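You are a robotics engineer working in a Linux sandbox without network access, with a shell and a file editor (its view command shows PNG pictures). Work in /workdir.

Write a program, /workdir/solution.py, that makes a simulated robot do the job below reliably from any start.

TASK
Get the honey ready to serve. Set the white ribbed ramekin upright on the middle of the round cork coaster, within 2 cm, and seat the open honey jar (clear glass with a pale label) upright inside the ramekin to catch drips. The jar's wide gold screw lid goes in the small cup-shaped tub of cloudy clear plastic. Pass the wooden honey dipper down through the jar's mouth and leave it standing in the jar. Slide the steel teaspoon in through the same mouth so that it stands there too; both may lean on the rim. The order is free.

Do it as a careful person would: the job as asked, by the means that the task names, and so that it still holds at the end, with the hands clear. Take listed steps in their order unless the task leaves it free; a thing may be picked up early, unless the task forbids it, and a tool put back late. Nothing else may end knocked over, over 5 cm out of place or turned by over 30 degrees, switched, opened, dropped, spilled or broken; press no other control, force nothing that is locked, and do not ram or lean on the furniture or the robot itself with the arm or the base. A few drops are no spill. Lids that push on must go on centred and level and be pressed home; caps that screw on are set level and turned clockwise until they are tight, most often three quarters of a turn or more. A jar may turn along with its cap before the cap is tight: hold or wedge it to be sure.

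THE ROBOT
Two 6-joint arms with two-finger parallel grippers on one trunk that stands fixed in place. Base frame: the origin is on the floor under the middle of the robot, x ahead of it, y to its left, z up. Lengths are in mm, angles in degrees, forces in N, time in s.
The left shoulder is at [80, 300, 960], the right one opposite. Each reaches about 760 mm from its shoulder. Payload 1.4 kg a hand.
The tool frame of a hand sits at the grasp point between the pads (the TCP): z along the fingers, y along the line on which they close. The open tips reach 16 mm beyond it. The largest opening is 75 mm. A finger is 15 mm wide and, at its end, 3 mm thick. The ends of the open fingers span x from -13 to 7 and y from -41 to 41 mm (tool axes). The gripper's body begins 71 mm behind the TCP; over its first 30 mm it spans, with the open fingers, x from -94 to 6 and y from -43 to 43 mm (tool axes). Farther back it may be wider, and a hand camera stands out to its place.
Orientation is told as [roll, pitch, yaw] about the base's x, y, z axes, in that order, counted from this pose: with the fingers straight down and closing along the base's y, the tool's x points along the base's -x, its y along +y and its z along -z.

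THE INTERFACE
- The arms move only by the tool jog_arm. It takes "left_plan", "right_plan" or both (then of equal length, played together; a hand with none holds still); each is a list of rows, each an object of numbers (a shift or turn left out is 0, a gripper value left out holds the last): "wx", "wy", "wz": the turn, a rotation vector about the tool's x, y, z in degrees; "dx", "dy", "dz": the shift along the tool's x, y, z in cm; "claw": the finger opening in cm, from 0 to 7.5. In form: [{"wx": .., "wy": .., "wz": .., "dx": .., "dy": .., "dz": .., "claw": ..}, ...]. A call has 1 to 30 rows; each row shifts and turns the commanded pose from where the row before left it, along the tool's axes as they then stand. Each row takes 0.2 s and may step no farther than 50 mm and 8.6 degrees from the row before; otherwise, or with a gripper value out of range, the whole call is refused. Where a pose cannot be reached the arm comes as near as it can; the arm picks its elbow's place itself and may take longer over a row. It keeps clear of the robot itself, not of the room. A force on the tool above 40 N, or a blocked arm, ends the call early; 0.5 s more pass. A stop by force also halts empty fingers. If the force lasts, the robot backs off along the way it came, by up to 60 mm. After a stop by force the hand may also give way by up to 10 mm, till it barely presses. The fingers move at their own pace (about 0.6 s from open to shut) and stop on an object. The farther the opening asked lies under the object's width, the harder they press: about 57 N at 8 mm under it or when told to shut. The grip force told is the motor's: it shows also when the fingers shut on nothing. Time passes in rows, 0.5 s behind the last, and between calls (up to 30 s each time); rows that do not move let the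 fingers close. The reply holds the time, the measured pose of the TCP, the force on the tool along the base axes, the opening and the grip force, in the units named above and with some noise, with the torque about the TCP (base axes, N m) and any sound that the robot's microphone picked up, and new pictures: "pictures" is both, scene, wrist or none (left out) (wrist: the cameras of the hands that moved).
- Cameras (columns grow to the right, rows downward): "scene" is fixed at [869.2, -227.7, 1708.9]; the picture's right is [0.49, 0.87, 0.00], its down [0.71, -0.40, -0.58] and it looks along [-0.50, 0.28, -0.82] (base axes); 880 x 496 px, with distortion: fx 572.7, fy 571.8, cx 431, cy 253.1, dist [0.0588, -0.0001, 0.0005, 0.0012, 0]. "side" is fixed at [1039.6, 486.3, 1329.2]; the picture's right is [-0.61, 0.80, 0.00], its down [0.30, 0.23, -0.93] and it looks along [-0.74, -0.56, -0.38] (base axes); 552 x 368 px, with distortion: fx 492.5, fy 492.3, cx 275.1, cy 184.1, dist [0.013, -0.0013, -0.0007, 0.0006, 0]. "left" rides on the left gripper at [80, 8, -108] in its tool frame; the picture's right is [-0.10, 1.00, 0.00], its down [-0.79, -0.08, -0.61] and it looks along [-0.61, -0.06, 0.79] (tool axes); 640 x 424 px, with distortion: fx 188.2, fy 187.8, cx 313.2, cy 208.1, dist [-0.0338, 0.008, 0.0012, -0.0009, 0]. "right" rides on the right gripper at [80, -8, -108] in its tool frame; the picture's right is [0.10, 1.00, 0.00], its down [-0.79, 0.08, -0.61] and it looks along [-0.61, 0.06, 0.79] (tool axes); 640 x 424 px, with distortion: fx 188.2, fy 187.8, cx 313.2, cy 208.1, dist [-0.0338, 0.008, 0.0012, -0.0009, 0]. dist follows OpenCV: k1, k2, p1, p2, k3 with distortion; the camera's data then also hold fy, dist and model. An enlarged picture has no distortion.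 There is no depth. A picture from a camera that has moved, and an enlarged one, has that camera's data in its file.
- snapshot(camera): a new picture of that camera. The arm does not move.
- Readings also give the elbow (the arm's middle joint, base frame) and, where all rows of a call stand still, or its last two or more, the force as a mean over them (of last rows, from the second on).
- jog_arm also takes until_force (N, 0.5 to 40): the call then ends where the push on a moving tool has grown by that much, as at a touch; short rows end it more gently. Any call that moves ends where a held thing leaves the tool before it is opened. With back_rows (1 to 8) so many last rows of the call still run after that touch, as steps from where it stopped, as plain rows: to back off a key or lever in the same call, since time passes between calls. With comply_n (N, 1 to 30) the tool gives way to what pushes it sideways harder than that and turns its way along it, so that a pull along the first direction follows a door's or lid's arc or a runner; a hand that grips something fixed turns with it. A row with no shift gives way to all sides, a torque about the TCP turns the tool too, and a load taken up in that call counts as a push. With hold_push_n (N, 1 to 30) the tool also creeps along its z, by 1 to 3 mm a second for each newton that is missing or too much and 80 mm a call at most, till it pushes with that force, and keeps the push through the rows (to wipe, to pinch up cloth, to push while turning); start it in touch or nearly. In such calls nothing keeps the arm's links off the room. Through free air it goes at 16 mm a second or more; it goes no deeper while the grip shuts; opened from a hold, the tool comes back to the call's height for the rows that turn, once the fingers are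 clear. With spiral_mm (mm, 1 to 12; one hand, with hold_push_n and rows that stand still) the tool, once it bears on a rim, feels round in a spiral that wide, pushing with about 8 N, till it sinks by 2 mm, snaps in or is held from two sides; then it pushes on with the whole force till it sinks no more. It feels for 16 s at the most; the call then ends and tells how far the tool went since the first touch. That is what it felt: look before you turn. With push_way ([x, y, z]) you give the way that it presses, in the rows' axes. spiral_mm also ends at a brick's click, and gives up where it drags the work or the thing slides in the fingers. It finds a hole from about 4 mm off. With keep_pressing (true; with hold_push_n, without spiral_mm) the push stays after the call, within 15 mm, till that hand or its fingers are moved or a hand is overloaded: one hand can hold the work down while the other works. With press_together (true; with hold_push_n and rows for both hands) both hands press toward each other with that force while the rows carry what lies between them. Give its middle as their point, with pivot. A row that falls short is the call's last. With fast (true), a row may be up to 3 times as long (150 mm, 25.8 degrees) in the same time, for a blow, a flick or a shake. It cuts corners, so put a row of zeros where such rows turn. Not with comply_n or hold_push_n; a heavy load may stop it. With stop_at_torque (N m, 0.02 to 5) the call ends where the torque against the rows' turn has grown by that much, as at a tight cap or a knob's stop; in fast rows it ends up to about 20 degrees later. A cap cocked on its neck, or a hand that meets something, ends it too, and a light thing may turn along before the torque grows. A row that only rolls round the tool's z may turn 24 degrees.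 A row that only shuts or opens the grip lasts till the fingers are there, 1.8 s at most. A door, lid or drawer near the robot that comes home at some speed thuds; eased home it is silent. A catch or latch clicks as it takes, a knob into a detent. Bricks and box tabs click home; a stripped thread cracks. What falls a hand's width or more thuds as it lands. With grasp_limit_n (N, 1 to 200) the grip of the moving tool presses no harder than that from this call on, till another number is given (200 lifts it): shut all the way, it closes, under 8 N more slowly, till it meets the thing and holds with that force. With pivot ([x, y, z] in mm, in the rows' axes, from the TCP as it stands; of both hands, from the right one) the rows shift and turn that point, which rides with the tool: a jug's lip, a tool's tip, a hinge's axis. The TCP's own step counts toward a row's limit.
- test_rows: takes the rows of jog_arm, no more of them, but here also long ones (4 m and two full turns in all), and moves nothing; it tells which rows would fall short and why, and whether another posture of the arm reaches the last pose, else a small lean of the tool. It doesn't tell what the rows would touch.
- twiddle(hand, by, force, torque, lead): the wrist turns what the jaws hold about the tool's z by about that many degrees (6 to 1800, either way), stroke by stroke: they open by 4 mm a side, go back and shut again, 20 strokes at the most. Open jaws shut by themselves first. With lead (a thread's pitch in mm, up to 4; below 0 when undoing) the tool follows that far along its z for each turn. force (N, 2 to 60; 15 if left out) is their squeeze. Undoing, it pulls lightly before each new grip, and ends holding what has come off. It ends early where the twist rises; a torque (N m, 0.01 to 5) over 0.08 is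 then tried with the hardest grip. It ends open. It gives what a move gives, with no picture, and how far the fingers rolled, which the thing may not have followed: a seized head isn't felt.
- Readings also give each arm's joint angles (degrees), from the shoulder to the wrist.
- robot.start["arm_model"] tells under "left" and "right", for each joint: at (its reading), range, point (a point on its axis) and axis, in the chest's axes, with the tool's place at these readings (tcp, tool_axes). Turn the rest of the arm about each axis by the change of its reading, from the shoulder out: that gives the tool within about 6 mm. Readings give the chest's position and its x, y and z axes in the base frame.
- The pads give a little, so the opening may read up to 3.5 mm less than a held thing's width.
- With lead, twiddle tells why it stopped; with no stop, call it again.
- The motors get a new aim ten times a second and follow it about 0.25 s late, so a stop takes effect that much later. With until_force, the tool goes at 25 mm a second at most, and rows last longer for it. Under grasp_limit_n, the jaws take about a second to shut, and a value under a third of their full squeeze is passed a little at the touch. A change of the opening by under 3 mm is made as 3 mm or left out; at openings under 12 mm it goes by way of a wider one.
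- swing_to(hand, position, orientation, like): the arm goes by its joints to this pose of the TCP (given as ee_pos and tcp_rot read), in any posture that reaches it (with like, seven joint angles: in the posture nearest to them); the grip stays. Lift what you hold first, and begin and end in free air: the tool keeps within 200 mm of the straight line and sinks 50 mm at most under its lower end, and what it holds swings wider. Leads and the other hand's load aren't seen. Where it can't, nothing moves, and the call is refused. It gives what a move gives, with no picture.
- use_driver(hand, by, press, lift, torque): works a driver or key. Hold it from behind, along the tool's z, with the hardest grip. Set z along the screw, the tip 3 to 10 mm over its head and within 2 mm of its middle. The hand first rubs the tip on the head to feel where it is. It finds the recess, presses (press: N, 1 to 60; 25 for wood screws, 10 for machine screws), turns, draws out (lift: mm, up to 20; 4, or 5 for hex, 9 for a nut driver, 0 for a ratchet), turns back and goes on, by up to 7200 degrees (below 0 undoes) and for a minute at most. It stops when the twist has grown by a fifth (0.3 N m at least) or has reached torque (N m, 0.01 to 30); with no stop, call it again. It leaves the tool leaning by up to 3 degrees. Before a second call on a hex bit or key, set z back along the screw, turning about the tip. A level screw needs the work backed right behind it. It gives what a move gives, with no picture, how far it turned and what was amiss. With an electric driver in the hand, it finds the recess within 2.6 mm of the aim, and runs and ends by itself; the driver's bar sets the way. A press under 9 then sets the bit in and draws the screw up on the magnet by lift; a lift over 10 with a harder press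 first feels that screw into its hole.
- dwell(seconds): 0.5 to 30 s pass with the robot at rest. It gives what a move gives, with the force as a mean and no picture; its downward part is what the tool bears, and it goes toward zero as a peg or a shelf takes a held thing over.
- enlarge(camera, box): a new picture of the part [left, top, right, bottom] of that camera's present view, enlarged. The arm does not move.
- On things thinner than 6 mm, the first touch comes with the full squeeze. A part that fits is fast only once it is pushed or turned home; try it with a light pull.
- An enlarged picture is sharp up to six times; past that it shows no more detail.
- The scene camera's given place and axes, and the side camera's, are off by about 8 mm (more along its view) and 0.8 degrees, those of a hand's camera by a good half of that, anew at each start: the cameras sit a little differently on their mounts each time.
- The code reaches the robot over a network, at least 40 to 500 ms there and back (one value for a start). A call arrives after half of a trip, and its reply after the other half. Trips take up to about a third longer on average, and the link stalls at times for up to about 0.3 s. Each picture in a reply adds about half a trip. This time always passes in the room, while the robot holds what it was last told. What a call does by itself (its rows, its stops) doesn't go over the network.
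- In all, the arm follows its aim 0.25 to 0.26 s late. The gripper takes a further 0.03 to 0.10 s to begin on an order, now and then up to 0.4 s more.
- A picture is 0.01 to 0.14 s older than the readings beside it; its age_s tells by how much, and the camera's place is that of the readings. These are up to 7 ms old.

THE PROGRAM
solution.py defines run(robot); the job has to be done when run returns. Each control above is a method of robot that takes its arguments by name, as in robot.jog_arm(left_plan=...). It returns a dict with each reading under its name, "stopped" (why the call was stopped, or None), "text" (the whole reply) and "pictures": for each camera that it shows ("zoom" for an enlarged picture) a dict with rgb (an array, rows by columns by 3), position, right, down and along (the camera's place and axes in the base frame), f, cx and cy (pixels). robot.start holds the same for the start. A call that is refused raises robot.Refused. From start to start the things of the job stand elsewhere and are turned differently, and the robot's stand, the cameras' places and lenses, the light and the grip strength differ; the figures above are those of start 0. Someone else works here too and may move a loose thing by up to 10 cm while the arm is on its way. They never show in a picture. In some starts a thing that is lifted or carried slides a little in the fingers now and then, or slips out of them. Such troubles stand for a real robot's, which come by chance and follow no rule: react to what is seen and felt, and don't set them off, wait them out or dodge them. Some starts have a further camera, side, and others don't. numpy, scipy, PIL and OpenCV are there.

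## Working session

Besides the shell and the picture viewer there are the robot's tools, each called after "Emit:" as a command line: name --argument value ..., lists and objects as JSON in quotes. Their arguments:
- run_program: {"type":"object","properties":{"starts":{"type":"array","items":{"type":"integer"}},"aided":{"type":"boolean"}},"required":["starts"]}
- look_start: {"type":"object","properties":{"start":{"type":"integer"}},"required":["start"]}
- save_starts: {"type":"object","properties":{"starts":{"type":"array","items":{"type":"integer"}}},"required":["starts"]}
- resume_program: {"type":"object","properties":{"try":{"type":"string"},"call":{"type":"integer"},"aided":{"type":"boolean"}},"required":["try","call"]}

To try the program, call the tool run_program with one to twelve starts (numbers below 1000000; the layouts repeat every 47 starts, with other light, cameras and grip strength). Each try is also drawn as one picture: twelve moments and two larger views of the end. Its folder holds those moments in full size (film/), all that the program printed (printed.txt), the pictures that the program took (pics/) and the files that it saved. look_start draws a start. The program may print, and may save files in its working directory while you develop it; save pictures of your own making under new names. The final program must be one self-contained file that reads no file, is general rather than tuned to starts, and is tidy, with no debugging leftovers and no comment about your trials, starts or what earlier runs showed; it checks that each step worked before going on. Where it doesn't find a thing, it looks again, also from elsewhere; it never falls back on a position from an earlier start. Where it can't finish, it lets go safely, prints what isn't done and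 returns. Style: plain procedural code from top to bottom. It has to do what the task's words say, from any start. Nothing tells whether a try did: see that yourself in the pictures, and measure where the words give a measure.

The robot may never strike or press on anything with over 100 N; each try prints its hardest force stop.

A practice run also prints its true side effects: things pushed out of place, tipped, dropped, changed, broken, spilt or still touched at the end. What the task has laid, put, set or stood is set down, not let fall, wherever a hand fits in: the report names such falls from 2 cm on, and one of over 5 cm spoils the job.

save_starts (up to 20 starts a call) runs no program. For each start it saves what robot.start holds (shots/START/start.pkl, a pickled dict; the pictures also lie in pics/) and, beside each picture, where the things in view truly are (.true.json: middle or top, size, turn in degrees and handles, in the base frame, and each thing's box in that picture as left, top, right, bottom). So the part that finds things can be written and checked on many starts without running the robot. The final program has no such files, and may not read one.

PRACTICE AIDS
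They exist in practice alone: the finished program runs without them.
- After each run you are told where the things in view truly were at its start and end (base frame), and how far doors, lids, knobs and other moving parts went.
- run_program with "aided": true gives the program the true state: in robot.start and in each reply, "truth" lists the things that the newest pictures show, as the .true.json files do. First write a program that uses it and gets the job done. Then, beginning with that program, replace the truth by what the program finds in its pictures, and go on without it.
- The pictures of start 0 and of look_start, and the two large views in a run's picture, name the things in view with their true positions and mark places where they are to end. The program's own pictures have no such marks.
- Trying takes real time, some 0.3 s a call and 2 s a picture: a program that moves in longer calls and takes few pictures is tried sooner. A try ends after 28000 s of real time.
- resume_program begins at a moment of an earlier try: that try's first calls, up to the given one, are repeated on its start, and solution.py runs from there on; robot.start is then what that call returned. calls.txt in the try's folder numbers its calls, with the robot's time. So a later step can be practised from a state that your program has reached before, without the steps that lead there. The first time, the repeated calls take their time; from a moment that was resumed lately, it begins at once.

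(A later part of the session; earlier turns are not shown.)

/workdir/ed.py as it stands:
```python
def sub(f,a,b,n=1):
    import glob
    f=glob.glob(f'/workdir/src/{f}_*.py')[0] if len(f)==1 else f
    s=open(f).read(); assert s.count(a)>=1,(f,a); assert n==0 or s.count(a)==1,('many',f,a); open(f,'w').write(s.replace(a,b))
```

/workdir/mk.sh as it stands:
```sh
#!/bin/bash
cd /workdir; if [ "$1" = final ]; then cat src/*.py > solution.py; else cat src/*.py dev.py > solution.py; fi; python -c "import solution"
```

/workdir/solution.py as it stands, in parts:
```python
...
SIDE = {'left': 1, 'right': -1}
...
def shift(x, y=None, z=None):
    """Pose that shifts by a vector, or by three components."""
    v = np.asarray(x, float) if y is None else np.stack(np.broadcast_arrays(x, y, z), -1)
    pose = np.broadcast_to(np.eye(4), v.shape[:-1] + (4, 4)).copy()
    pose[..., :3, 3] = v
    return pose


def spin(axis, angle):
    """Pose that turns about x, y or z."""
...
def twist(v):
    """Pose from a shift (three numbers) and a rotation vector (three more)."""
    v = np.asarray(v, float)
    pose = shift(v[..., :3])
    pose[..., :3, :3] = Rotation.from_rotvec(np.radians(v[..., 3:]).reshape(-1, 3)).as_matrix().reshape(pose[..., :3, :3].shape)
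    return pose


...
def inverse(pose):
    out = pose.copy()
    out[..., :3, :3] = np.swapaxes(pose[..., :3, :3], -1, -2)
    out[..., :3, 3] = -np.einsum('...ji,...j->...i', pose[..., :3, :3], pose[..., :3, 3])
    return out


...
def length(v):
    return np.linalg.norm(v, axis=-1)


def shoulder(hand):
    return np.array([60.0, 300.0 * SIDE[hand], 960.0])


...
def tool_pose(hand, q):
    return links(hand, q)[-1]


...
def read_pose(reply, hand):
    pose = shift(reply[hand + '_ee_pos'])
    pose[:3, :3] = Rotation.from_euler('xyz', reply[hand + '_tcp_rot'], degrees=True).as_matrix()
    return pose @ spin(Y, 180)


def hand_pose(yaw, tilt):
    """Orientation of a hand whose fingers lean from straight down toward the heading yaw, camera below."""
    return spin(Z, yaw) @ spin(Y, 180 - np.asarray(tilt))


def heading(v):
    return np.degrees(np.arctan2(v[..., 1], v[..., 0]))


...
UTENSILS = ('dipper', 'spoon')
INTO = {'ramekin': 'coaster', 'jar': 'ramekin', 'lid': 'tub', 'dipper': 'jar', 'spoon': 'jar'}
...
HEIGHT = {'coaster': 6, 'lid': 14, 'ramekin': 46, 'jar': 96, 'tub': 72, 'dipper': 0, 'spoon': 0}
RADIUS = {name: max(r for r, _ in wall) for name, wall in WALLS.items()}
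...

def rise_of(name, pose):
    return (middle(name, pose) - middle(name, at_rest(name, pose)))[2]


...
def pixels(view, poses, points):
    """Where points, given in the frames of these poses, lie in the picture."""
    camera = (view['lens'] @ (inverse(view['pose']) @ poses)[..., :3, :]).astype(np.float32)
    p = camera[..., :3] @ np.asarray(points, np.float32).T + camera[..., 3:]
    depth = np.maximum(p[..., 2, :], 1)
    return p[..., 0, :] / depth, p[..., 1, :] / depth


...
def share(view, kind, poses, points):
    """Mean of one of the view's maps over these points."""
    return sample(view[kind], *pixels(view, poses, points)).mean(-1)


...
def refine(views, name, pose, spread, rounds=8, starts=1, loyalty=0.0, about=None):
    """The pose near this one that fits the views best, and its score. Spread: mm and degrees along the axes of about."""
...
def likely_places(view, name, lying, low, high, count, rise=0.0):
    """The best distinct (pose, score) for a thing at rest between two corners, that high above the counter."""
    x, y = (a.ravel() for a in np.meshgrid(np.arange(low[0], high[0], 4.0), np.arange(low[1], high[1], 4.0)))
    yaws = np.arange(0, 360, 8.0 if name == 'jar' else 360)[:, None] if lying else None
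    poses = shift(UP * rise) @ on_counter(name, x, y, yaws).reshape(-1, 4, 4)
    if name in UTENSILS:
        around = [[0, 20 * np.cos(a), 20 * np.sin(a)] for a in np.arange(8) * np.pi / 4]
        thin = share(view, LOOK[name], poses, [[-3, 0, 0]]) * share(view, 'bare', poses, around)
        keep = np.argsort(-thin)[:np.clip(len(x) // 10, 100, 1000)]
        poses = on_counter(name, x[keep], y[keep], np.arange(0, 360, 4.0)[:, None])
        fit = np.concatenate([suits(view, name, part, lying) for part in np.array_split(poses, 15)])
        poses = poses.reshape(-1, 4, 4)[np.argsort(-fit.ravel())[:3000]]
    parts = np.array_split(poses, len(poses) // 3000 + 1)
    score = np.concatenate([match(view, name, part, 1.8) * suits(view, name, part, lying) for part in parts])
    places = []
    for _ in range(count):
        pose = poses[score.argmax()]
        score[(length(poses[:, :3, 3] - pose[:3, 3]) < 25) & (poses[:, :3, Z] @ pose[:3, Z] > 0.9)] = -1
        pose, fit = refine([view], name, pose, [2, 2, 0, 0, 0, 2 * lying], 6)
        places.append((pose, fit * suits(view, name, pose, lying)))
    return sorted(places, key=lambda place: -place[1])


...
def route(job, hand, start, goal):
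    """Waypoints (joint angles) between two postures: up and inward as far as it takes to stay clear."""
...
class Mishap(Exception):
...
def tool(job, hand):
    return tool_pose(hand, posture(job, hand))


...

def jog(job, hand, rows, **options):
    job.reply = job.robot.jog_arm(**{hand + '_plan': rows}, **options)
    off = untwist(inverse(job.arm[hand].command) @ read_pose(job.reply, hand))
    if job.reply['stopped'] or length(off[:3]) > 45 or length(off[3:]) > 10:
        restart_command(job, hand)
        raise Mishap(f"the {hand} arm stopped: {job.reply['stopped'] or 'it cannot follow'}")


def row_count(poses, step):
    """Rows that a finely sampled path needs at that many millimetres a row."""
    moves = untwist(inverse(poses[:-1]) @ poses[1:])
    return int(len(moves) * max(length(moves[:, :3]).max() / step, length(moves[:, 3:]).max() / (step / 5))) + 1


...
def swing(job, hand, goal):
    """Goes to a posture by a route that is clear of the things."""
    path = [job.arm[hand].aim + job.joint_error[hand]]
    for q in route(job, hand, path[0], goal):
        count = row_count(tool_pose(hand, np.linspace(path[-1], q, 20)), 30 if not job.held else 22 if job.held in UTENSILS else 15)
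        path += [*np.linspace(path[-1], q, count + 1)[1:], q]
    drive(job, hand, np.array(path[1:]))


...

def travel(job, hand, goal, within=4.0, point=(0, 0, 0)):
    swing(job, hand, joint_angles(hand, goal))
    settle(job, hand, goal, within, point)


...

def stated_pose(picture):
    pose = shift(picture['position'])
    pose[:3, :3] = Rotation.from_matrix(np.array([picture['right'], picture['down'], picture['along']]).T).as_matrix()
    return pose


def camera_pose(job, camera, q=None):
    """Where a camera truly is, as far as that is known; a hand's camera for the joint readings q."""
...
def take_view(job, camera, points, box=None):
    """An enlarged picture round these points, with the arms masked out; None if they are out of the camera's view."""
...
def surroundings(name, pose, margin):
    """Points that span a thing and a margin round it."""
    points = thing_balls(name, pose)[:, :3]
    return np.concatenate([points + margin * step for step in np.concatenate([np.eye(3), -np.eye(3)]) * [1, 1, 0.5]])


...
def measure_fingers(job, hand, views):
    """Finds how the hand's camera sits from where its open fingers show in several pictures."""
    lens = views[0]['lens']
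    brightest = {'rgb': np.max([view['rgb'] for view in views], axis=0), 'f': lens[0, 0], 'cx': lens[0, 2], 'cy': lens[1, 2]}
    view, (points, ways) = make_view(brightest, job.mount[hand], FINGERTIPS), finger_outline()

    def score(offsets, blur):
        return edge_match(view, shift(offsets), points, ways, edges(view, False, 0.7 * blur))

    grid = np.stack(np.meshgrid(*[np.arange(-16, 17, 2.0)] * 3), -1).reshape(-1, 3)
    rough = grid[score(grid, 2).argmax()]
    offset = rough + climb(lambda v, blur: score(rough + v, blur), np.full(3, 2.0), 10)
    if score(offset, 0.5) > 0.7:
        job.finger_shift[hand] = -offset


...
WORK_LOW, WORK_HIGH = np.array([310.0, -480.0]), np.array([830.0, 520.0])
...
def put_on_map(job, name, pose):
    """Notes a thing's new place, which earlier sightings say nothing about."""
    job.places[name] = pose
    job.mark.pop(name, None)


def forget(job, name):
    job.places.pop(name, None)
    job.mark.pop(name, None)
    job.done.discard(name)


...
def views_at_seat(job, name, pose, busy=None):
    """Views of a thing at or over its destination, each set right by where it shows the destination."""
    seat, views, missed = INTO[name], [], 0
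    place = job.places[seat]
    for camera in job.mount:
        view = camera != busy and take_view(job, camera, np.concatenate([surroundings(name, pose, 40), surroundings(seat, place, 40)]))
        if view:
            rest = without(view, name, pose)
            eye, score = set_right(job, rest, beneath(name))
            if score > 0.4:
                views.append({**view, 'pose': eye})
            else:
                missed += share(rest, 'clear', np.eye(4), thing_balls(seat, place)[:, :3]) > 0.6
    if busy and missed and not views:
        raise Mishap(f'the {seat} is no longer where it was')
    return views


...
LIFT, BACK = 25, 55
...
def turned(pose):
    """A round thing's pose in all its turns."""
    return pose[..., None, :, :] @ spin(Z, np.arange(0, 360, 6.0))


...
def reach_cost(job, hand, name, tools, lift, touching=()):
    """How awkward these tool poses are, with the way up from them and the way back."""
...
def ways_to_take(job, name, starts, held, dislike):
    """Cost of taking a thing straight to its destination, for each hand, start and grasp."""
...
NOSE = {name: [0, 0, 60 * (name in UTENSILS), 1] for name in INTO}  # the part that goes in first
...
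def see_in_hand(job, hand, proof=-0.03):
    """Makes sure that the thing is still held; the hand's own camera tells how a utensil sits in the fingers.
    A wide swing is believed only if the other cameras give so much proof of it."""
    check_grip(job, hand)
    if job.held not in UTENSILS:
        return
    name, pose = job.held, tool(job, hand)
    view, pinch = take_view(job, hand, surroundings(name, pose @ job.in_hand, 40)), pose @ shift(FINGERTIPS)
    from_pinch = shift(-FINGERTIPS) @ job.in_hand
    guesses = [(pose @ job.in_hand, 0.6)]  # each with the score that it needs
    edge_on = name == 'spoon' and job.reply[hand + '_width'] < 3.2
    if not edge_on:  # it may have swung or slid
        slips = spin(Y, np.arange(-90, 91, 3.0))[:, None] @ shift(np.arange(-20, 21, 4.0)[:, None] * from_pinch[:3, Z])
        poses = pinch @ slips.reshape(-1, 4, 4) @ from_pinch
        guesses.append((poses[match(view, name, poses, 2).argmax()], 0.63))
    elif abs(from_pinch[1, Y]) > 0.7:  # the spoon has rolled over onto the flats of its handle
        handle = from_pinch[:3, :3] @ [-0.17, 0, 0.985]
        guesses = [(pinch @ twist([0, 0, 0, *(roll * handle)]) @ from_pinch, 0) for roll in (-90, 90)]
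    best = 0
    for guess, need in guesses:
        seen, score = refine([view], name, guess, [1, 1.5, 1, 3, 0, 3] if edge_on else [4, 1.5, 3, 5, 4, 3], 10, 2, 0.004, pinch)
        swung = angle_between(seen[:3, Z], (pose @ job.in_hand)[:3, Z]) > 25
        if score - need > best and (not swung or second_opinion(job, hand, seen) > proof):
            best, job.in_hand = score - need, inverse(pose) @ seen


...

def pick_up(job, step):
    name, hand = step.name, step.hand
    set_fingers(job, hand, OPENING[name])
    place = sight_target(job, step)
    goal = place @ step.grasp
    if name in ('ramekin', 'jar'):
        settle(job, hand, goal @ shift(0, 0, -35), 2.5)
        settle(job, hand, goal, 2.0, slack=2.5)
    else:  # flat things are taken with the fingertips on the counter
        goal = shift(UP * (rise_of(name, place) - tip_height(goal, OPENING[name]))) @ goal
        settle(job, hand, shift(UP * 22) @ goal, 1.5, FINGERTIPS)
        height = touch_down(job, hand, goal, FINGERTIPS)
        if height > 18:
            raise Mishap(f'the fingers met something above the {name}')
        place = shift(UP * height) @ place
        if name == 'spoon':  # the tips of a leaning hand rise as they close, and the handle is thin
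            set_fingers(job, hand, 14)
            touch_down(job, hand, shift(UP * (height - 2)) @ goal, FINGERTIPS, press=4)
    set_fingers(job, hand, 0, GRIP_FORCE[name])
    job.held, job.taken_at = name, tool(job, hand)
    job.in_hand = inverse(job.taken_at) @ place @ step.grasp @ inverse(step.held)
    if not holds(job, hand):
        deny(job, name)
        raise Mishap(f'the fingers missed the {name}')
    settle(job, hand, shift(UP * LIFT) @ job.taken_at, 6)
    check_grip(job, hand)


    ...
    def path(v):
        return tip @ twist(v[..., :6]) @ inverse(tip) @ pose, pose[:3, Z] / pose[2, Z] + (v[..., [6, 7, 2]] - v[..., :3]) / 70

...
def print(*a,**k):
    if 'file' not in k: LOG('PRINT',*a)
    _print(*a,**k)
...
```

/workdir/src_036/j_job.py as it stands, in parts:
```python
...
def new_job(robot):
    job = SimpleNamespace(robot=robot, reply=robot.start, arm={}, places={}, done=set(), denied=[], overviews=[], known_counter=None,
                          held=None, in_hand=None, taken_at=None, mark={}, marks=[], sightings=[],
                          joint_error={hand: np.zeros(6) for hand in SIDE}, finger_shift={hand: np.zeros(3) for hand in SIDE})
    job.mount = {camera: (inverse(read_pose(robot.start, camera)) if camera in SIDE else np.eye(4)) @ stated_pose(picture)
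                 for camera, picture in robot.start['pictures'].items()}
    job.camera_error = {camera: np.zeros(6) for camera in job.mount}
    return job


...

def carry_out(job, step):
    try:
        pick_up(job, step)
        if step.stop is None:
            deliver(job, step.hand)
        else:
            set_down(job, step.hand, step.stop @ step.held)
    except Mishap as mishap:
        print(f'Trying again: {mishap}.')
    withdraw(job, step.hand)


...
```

```bash
cd /workdir && cat > e37.py <<'E'
from ed import sub
sub('i','''def withdraw(job, hand):
''','''def note_loss(job, hand):
    """A thing that has left the fingers deep in its destination counts as delivered; any other has to be found again."""
    name, pose = job.held, tool(job, hand) @ job.in_hand
    nose = pose[:3] @ NOSE[name] - job.places[INTO[name]][:3, 3]
    forget(job, name)
    if length(nose[:2]) < 25 and nose[2] < HEIGHT[INTO[name]] / 2:
        put_on_map(job, name, pose)
        job.done.add(name)


def withdraw(job, hand):
''')
sub('i','''                forget(job, job.held)
                set_fingers''','''                note_loss(job, hand)
                set_fingers''')
E
python e37.py && ./mk.sh final && (python -m pyflakes solution.py 2>&1 | head); awk 'length>125{print FILENAME":"FNR": "length}' src/*.py | wc -l; awk 'length>120{print FILENAME":"FNR": "length": "$0}' src/*.py
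```

```text
python3.13: No module named pyflakes
25
src/a_geometry.py:48: 128:     pose[..., :3, :3] = Rotation.from_rotvec(np.radians(v[..., 3:]).reshape(-1, 3)).as_matrix().reshape(pose[..., :3, :3].shape)
src/a_geometry.py:93: 122:     """Base yaw, shoulder, elbow, wrist pitch, wrist yaw and roll for a tool pose (if it is too far, for one short of it),
src/b_shapes.py:28: 126: LOOK = {'coaster': 'warm', 'lid': 'warm', 'ramekin': 'pale', 'jar': 'pale', 'tub': 'pale', 'dipper': 'warm', 'spoon': 'steel'}
src/b_shapes.py:32: 131: LYING = {'dipper': shift(0, 0, 8.3) @ spin(Y, 86.7), 'spoon': shift(0, 0, 7) @ spin(Y, 90), 'jar': shift(-48, 0, 35) @ spin(Y, 90)}
src/b_shapes.py:89: 140:     edge = np.array([(-19, 37.5, -0.3), (-15, 37.5, 5), (-4.5, 37.5, 15.7), (6, 37.5, 15.9), (6, 40, 16), (6, 45.2, -11.5), (6, 51.4, -27)])
src/c_vision.py:90: 121:     """From 0 to 1: a utensil stands out from bare counter all round it; the counter shows through tub and fallen jar."""
src/c_vision.py:94: 127:         return np.minimum(share(view, 'bare', poses, [[0, y, z] for y in (-25, -8, 8, 25) for z in (15, 35, 55, 70)]) / 0.6, 1)
src/c_vision.py:121: 121:     """The pose near this one that fits the views best, and its score. Spread: mm and degrees along the axes of about."""
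src/d_room.py:6: 121: FINGER = np.array([(2, 1.5, 12, 4), (-5, 1.5, 12, 4), (1, 2.5, 2, 5), (-12, 2.5, 2, 5), (0, 4, -11, 6), (-20, 4, -11, 6),
src/d_room.py:7: 131:                    (-2, 7, -26, 8), (-30, 7, -26, 8), (-5, 10, -42, 11), (-42, 8, -42, 10), (-6, 12, -58, 12), (-62, 10, -60, 11)])
src/e_motion.py:65: 132:         count = row_count(tool_pose(hand, np.linspace(path[-1], q, 20)), 30 if not job.held else 22 if job.held in UTENSILS else 15)
src/e_motion.py:94: 130:     arm.trim = np.clip(arm.trim + np.clip(gain * np.linalg.solve(effect @ effect.T + np.eye(6), effect @ miss), -1.2, 1.2), -4, 4)
src/e_motion.py:117: 122:     while lag < (4 if job.held and height < 5 else press) and height > lowest:  # pressing would push a held thing outward
src/f_seeing.py:29: 125:         corners = np.clip(np.transpose(pixels({'lens': lens, 'pose': camera_pose(job, camera)}, np.eye(4), points)), 0, size)
src/f_seeing.py:61: 126:         rims = [((r + 2) * np.cos(a), (r + 2) * np.sin(a), z) for z in (low - 1, high + 1) for a in np.arange(12) * np.pi / 6]
src/f_seeing.py:122: 125:     brightest = {'rgb': np.max([view['rgb'] for view in views], axis=0), 'f': lens[0, 0], 'cx': lens[0, 2], 'cy': lens[1, 2]}
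src/g_finding.py:61: 128:     """What speaks against a thing being here: another is here, or a hand found none. Weak finds count on known counter only."""
src/g_finding.py:64: 122:     return taken + outside + 0.08 * sum(other == name and length(place - pose[:3, 3]) < 15 for other, place in job.denied)
src/g_finding.py:104: 121:             pose = shift(target) @ hand_pose(heading(target - shoulder(hand)) + yaw, tilt + farther / 10) @ spin(Z, roll)
src/g_finding.py:139: 123:     stack = [other for other in job.places if other in beneath(name) or other in job.done and INTO[other] in beneath(name)]
src/g_finding.py:169: 135:         view = camera != busy and take_view(job, camera, np.concatenate([surroundings(name, pose, 40), surroundings(seat, place, 40)]))
src/g_finding.py:184: 129:     radii, rim, tip = ((8, 16, 23, 29), 22, spin(Y, 3.5) @ shift(4.2, 0, 0)) if name == 'spoon' else ((7, 14, 21), 20, np.eye(4))
src/h_planning.py:11: 122: HANDLE = {'dipper': [(0, -45, 11, 10), (0, 5, 8, 14)], 'spoon': [(3.5, -45, 12, 2.7), (-1.5, -15, 8, 12), (-6, 12, 4, 9)]}
src/h_planning.py:24: 129:         found = [(shift(0, y, 39) @ hand_pose(0, tilt), ((tilt - 45) / 10) ** 2) for y in (-41, 41) for tilt in range(33, 61, 3)]
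src/h_planning.py:26: 136:         found = [(shift(0, 0, 91 + abs(tilt - 85) / 10) @ hand_pose(0, tilt) @ spin(Z, flip) @ shift(5, 0, -6), ((tilt - 75) / 25) ** 2)
src/h_planning.py:29: 127:         found = [(shift(0, 0, 79 + tip_drop(tilt)) @ hand_pose(0, tilt), ((tilt - 58) / 12) ** 2) for tilt in range(44, 80, 4)]
src/h_planning.py:31: 127:         found = [(shift(-6, 0, 2 + tip_drop(tilt)) @ hand_pose(0, tilt), ((tilt - 38) / 12) ** 2) for tilt in range(20, 50, 4)]
src/h_planning.py:58: 132:     cost = (np.maximum(16 - room, 0) / 5) ** 2 + np.maximum(5 - room, 0) ** 2 + (q[0, ..., 4] / 30) ** 2 + (q[0, ..., 5] / 100) ** 2
src/h_planning.py:80: 122:         poses = turned(seat)[:, None] @ shift(-0.6 * tilts, 0, RADIUS[name] * np.sin(np.radians(tilts))) @ spin(Y, -tilts)
src/h_planning.py:113: 127:     x, y = (a.ravel() for a in np.meshgrid(np.arange(WORK_LOW[0], WORK_HIGH[0], 30), np.arange(WORK_LOW[1], WORK_HIGH[1], 30)))
src/h_planning.py:129: 132:     """The best way to move a thing on: to its destination, or else (less gladly with each turn) to where it can be taken better."""
src/h_planning.py:138: 132:         onward = ways_to_take(job, name, stops.reshape(-1, 4, 4), held, dislike).min((0, 2)).reshape(stops.shape[:2]).min(1) + extra
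src/h_planning.py:140: 132:             onward = np.minimum(onward, extra + np.min([length(stops[:, 0, :3, 3] - shoulder(hand)) for hand in SIDE], axis=0) / 10)
src/h_planning.py:144: 121:         put = np.array([reach_cost(job, hand, name, stops[:, None] @ held, LIFT) + 2 * onward[:, None] for hand in SIDE])
src/i_handling.py:57: 129:         seen, score = refine([view], name, guess, [1, 1.5, 1, 3, 0, 3] if edge_on else [4, 1.5, 3, 5, 4, 3], 10, 2, 0.004, pinch)
src/i_handling.py:139: 122:     """Corrects where the held thing hangs from how the other cameras see it over its destination. Returns by how much."""
src/i_handling.py:163: 123:     """A utensil's pose near this one, and the slope of the way to it, that keep it clearest of the glass and the other."""
src/i_handling.py:170: 126:         return tip @ twist(v[..., :6]) @ inverse(tip) @ pose, pose[:3, Z] / pose[2, Z] + (v[..., [6, 7, 2]] - v[..., :3]) / 70
src/i_handling.py:238: 121:     """A thing that has left the fingers deep in its destination counts as delivered; any other has to be found again."""
src/j_job.py:6: 122: SECTORS = [(hand, np.array([x, SIDE[hand] * y, COUNTER])) for x, y in ((520, 250), (620, 60), (430, 60)) for hand in SIDE]
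src/j_job.py:11: 133:     job = SimpleNamespace(robot=robot, reply=robot.start, arm={}, places={}, done=set(), denied=[], overviews=[], known_counter=None,
src/j_job.py:13: 126:                           joint_error={hand: np.zeros(6) for hand in SIDE}, finger_shift={hand: np.zeros(3) for hand in SIDE})
src/j_job.py:14: 122:     job.mount = {camera: (inverse(read_pose(robot.start, camera)) if camera in SIDE else np.eye(4)) @ stated_pose(picture)
```

```bash
cd /workdir && cp -r src src_037pre && cat > e38.py <<'E'
from ed import sub
sub('a','''    pose[..., :3, :3] = Rotation.from_rotvec(np.radians(v[..., 3:]).reshape(-1, 3)).as_matrix().reshape(pose[..., :3, :3].shape)
''','''    turns = Rotation.from_rotvec(np.radians(v[..., 3:]).reshape(-1, 3))
    pose[..., :3, :3] = turns.as_matrix().reshape(pose[..., :3, :3].shape)
''')
sub('a','''    """Base yaw, shoulder, elbow, wrist pitch, wrist yaw and roll for a tool pose (if it is too far, for one short of it),
    and the room left: degrees to the nearest joint limit, or half the millimetres to the longest reach."""
''','''    """The six joint angles for a tool pose (if it is too far, for one short of it), and the room left:
    degrees to the nearest joint limit, or half the millimetres to the longest reach."""
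''')
sub('b',"""'jar': 'pale', 'tub': 'pale', 'dipper': 'warm', 'spoon': 'steel'}""","""'jar': 'pale', 'tub': 'pale', 'dipper': 'warm',
        'spoon': 'steel'}""")
sub('b',"""spin(Y, 90), 'jar': shift(-48""","""spin(Y, 90),
         'jar': shift(-48""")
sub('b',"""(6, 40, 16), (6, 45.2""","""(6, 40, 16),
                     (6, 45.2""")
sub('b','''def rise_of(name, pose):
''','''def rise_of(name, pose):
    """How much higher a thing is than at rest on the counter."""
''')
sub('c','''"""From 0 to 1: a utensil stands out from bare counter all round it; the counter shows through tub and fallen jar."""''',
 '''"""From 0 to 1: a lying utensil has bare counter all round it; the counter shows through tub and fallen jar."""''')
sub('c','''        return np.minimum(share(view, 'bare', poses, [[0, y, z] for y in (-25, -8, 8, 25) for z in (15, 35, 55, 70)]) / 0.6, 1)
''','''        inside = [[0, y, z] for y in (-25, -8, 8, 25) for z in (15, 35, 55, 70)]
        return np.minimum(share(view, 'bare', poses, inside) / 0.6, 1)
''')
sub('c','''    """The pose near this one that fits the views best, and its score. Spread: mm and degrees along the axes of about."""
''','''    """The pose near this one that fits the views best, and its score.
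    The spread is in mm and degrees along the axes of the pose about; loyalty favours small changes."""
''')
sub('d','''FINGER = np.array([(2, 1.5, 12, 4), (-5, 1.5, 12, 4), (1, 2.5, 2, 5), (-12, 2.5, 2, 5), (0, 4, -11, 6), (-20, 4, -11, 6),
                   (-2, 7, -26, 8), (-30, 7, -26, 8), (-5, 10, -42, 11), (-42, 8, -42, 10), (-6, 12, -58, 12), (-62, 10, -60, 11)])
''','''FINGER = np.array([(2, 1.5, 12, 4), (-5, 1.5, 12, 4), (1, 2.5, 2, 5), (-12, 2.5, 2, 5),
                   (0, 4, -11, 6), (-20, 4, -11, 6), (-2, 7, -26, 8), (-30, 7, -26, 8),
                   (-5, 10, -42, 11), (-42, 8, -42, 10), (-6, 12, -58, 12), (-62, 10, -60, 11)])
''')
sub('e','''    path = [job.arm[hand].aim + job.joint_error[hand]]
    for q in route(job, hand, path[0], goal):
        count = row_count(tool_pose(hand, np.linspace(path[-1], q, 20)), 30 if not job.held else 22 if job.held in UTENSILS else 15)
''','''    path = [job.arm[hand].aim + job.joint_error[hand]]
    step = 30 if not job.held else 22 if job.held in UTENSILS else 15
    for q in route(job, hand, path[0], goal):
        count = row_count(tool_pose(hand, np.linspace(path[-1], q, 20)), step)
''')
sub('e','''    arm.trim = np.clip(arm.trim + np.clip(gain * np.linalg.solve(effect @ effect.T + np.eye(6), effect @ miss), -1.2, 1.2), -4, 4)
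''','''    change = gain * np.linalg.solve(effect @ effect.T + np.eye(6), effect @ miss)
    arm.trim = np.clip(arm.trim + np.clip(change, -1.2, 1.2), -4, 4)
''')
sub('e','''    while lag < (4 if job.held and height < 5 else press) and height > lowest:  # pressing would push a held thing outward
''','''    while lag < (4 if job.held and height < 5 else press) and height > lowest:  # a held thing is not pressed down
''')
sub('e','''def jog(job, hand, rows, **options):
''','''def jog(job, hand, rows, **options):
    """Plays rows, and makes sure that the arm has followed them."""
''')
sub('e','''def travel(job, hand, goal, within=4.0, point=(0, 0, 0)):
''','''def travel(job, hand, goal, within=4.0, point=(0, 0, 0)):
    """Goes to a tool pose that is farther off."""
''')
sub('f','''        corners = np.clip(np.transpose(pixels({'lens': lens, 'pose': camera_pose(job, camera)}, np.eye(4), points)), 0, size)
''','''        corners = np.transpose(pixels({'lens': lens, 'pose': camera_pose(job, camera)}, np.eye(4), points))
        corners = np.clip(corners, 0, size)
''')
sub('f','''        rims = [((r + 2) * np.cos(a), (r + 2) * np.sin(a), z) for z in (low - 1, high + 1) for a in np.arange(12) * np.pi / 6]
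''','''        rims = [((r + 2) * np.cos(a), (r + 2) * np.sin(a), z)
                for z in (low - 1, high + 1) for a in np.arange(12) * np.pi / 6]
''')
sub('f','''axis=0), 'f': lens[0, 0], 'cx\'''','''axis=0),
                 'f': lens[0, 0], 'cx\'''')
sub('f','''def stated_pose(picture):
''','''def stated_pose(picture):
    """A camera's pose as its picture tells it."""
''')
sub('g','''    """What speaks against a thing being here: another is here, or a hand found none. Weak finds count on known counter only."""
''','''    """What speaks against a thing being here: another is here, or a hand has found none.
    Weak finds count only on the known part of the counter."""
''')
sub('g','''    return taken + outside + 0.08 * sum(other == name and length(place - pose[:3, 3]) < 15 for other, place in job.denied)
''','''    denials = sum(other == name and length(place - pose[:3, 3]) < 15 for other, place in job.denied)
    return taken + outside + 0.08 * denials
''')
sub('g','''            pose = shift(target) @ hand_pose(heading(target - shoulder(hand)) + yaw, tilt + farther / 10) @ spin(Z, roll)
            pose = pose @ shift(-35, 0, -back - farther)
''','''            pose = shift(target) @ hand_pose(heading(target - shoulder(hand)) + yaw, tilt + farther / 10)
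            pose = pose @ spin(Z, roll) @ shift(-35, 0, -back - farther)
''')
sub('g','''    stack = [other for other in job.places if other''','''    stack = [other for other in job.places
             if other''')
sub('g','''    place = job.places[seat]
    for camera in job.mount:
        view = camera != busy and take_view(job, camera, np.concatenate([surroundings(name, pose, 40), surroundings(seat, place, 40)]))
''','''    place = job.places[seat]
    points = np.concatenate([surroundings(name, pose, 40), surroundings(seat, place, 40)])
    for camera in job.mount:
        view = camera != busy and take_view(job, camera, points)
''')
sub('g','''    radii, rim, tip = ((8, 16, 23, 29), 22, spin(Y, 3.5) @ shift(4.2, 0, 0)) if name == 'spoon' else ((7, 14, 21), 20, np.eye(4))
''','''    radii, rim = ((8, 16, 23, 29), 22) if name == 'spoon' else ((7, 14, 21), 20)
    tip = spin(Y, 3.5) @ shift(4.2, 0, 0) if name == 'spoon' else np.eye(4)
''')
sub('h',"""(0, 5, 8, 14)], 'spoon'""","""(0, 5, 8, 14)],
          'spoon'""")
sub('h',"""((tilt - 45) / 10) ** 2) for y""","""((tilt - 45) / 10) ** 2)
                 for y""")
sub('h',"""shift(5, 0, -6), ((tilt - 75) / 25) ** 2)
""","""shift(5, 0, -6),
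                  ((tilt - 75) / 25) ** 2)
""")
sub('h',"""((tilt - 58) / 12) ** 2) for tilt""","""((tilt - 58) / 12) ** 2)
                 for tilt""")
sub('h',"""((tilt - 38) / 12) ** 2) for tilt""","""((tilt - 38) / 12) ** 2)
                 for tilt""")
sub('h',"""np.maximum(5 - room, 0) ** 2 + (q[0, ..., 4] / 30) ** 2""","""np.maximum(5 - room, 0) ** 2
    cost += (q[0, ..., 4] / 30) ** 2""")
sub('h','''        poses = turned(seat)[:, None] @ shift(-0.6 * tilts, 0, RADIUS[name] * np.sin(np.radians(tilts))) @ spin(Y, -tilts)
''','''        rises = RADIUS[name] * np.sin(np.radians(tilts))
        poses = turned(seat)[:, None] @ shift(-0.6 * tilts, 0, rises) @ spin(Y, -tilts)
''')
sub('h','''    x, y = (a.ravel() for a in np.meshgrid(np.arange(WORK_LOW[0], WORK_HIGH[0], 30), np.arange(WORK_LOW[1], WORK_HIGH[1], 30)))
''','''    x, y = grid(WORK_LOW, WORK_HIGH, 30)
''')
sub('c','''    x, y = (a.ravel() for a in np.meshgrid(np.arange(low[0], high[0], 4.0), np.arange(low[1], high[1], 4.0)))
''','''    x, y = grid(low, high, 4.0)
''')
sub('a','''def shoulder(hand):
''','''def grid(low, high, step):
    """The x and the y of points that cover a rectangle."""
    return (a.ravel() for a in np.meshgrid(np.arange(low[0], high[0], step), np.arange(low[1], high[1], step)))


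def shoulder(hand):
''')
sub('f','''    grid = np.stack(np.meshgrid(*[np.arange(-16, 17, 2.0)] * 3), -1).reshape(-1, 3)
    rough = grid[score(grid, 2).argmax()]
''','''    tries = np.stack(np.meshgrid(*[np.arange(-16, 17, 2.0)] * 3), -1).reshape(-1, 3)
    rough = tries[score(tries, 2).argmax()]
''')
sub('h','''    """The best way to move a thing on: to its destination, or else (less gladly with each turn) to where it can be taken better."""
''','''    """The best way to move a thing on: to its destination, or else (less gladly with each turn)
    to a stop on the counter where it can be taken better."""
''')
sub('h','''        onward = ways_to_take(job, name, stops.reshape(-1, 4, 4), held, dislike).min((0, 2)).reshape(stops.shape[:2]).min(1) + extra
''','''        onward = ways_to_take(job, name, stops.reshape(-1, 4, 4), held, dislike).min((0, 2))
        onward = onward.reshape(stops.shape[:2]).min(1) + extra
''')
sub('h','''            onward = np.minimum(onward, extra + np.min([length(stops[:, 0, :3, 3] - shoulder(hand)) for hand in SIDE], axis=0) / 10)
''','''            distance = np.min([length(stops[:, 0, :3, 3] - shoulder(hand)) for hand in SIDE], axis=0)
            onward = np.minimum(onward, extra + distance / 10)
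''')
sub('h','''        put = np.array([reach_cost(job, hand, name, stops[:, None] @ held, LIFT) + 2 * onward[:, None] for hand in SIDE])
''','''        put = np.array([reach_cost(job, hand, name, stops[:, None] @ held, LIFT) for hand in SIDE])
        put += 2 * onward[:, None]
''')
sub('i','''    best = 0
    for guess, need in guesses:
        seen, score = refine([view], name, guess, [1, 1.5, 1, 3, 0, 3] if edge_on else [4, 1.5, 3, 5, 4, 3], 10, 2, 0.004, pinch)
''','''    best, spread = 0, [1, 1.5, 1, 3, 0, 3] if edge_on else [4, 1.5, 3, 5, 4, 3]
    for guess, need in guesses:
        seen, score = refine([view], name, guess, spread, 10, 2, 0.004, pinch)
''')
sub('i','''"""Corrects where the held thing hangs from how the other cameras see it over its destination. Returns by how much."""''',
'''"""Corrects the held thing's pose from how the other cameras see it over its destination. Returns by how much."""''')
sub('i','''"""A utensil's pose near this one, and the slope of the way to it, that keep it clearest of the glass and the other."""''',
'''"""A utensil's pose near this one, and the slope of the way to it, that keep it clearest of all in the jar."""''')
sub('i','''        return tip @ twist(v[..., :6]) @ inverse(tip) @ pose, pose[:3, Z] / pose[2, Z] + (v[..., [6, 7, 2]] - v[..., :3]) / 70
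''','''        end = tip @ twist(v[..., :6]) @ inverse(tip) @ pose
        return end, pose[:3, Z] / pose[2, Z] + (v[..., [6, 7, 2]] - v[..., :3]) / 70
''')
sub('i','''"""A thing that has left the fingers deep in its destination counts as delivered; any other has to be found again."""''',
'''"""A thing that has left the fingers deep in its destination is looked for there; any other, everywhere."""''')
sub('i','''def pick_up(job, step):
''','''def pick_up(job, step):
    """Takes a thing as planned and lifts it."""
''')
sub('j',"""COUNTER])) for x, y in""","""COUNTER]))
           for x, y in""")
s=open('/workdir/src/j_job.py').read()
a=s.index('    job = SimpleNamespace(robot'); b=s.index('    return job')
s=s[:a]+'''    job = SimpleNamespace(
        robot=robot, reply=robot.start, arm={},
        places={}, done=set(), denied=[], overviews=[], known_counter=None,  # the map
        held=None, in_hand=None, taken_at=None,  # the thing in the fingers
        mount={}, mark={}, marks=[], sightings=[], camera_error={},  # the calibration
        joint_error={hand: np.zeros(6) for hand in SIDE}, finger_shift={hand: np.zeros(3) for hand in SIDE})
    for camera, picture in robot.start['pictures'].items():
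        carrier = read_pose(robot.start, camera) if camera in SIDE else np.eye(4)
        job.mount[camera], job.camera_error[camera] = inverse(carrier) @ stated_pose(picture), np.zeros(6)
'''+s[b:]
open('/workdir/src/j_job.py','w').write(s)
sub('j','''def carry_out(job, step):
''','''def carry_out(job, step):
    """Moves one thing on and parks the hand, whatever happens on the way."""
''')
E
python e38.py && ./mk.sh final && awk 'length>120{print FILENAME":"FNR": "length": "$0}' src/*.py; grep -n '\bgrid\b' src/*.py; python - <<'E'
import ast,builtins
src=open('/workdir/solution.py').read(); t=ast.parse(src)
defs={n.name for n in t.body if isinstance(n,(ast.FunctionDef,ast.ClassDef))}|{x.id for n in t.body if isinstance(n,ast.Assign) for x in ast.walk(n) if isinstance(x,ast.Name) and isinstance(x.ctx,ast.Store)}
used={x.id for x in ast.walk(t) if isinstance(x,ast.Name) and isinstance(x.ctx,ast.Load)}
print('unused',defs-used)
stored={x.id for x in ast.walk(t) if isinstance(x,ast.Name) and isinstance(x.ctx,ast.Store)}|{a.arg for a in ast.walk(t) if isinstance(a,ast.arg)}|{n.name for n in ast.walk(t) if isinstance(n,(ast.FunctionDef,ast.ClassDef,ast.ExceptHandler))}
print('undefined',used-stored-set(dir(builtins)))
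for f in t.body:
    if isinstance(f,ast.FunctionDef):
        u={x.id for x in ast.walk(f) if isinstance(x,ast.Name) and isinstance(x.ctx,ast.Load)}
        st={x.id for x in ast.walk(f) if isinstance(x,ast.Name) and isinstance(x.ctx,ast.Store)}|{a.arg for a in f.args.args}
        if st-u-{'_'}: print(f.name,st-u-{'_'})
E
wc solution.py; grep -n -i 'start [0-9]\|truth\|trial\|debug\|open(' solution.py
```

```text
src/a_geometry.py:75:def grid(low, high, step):
src/c_vision.py:138:    x, y = grid(low, high, 4.0)
src/h_planning.py:120:    x, y = grid(WORK_LOW, WORK_HIGH, 30)
unused {'run', '_'}
undefined {'SimpleNamespace', 'Rotation', 'np', 'cv2', 'least_squares'}
 1526 10257 74243 solution.py
```

```bash
cd /workdir && cp -r src src_037 && cp solution.py final_037.py; tail -22 solution.py
```

```text
        pick_up(job, step)
        if step.stop is None:
            deliver(job, step.hand)
        else:
            set_down(job, step.hand, step.stop @ step.held)
    except Mishap as mishap:
        print(f'Trying again: {mishap}.')
    withdraw(job, step.hand)


def run(robot):
    job, turns = new_job(robot), dict.fromkeys(ORDER, 0)
    try:
        get_ready(job)
        while step := next_step(job, turns):
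            carry_out(job, step)
            survey(job)
    except (Mishap, robot.Refused) as trouble:
        print(f'Giving up: {trouble}.')
    for name in ORDER:
        if name not in job.done:
            print(f'Not done: the {name} is not seen in its place at the {INTO[name]}.')
```

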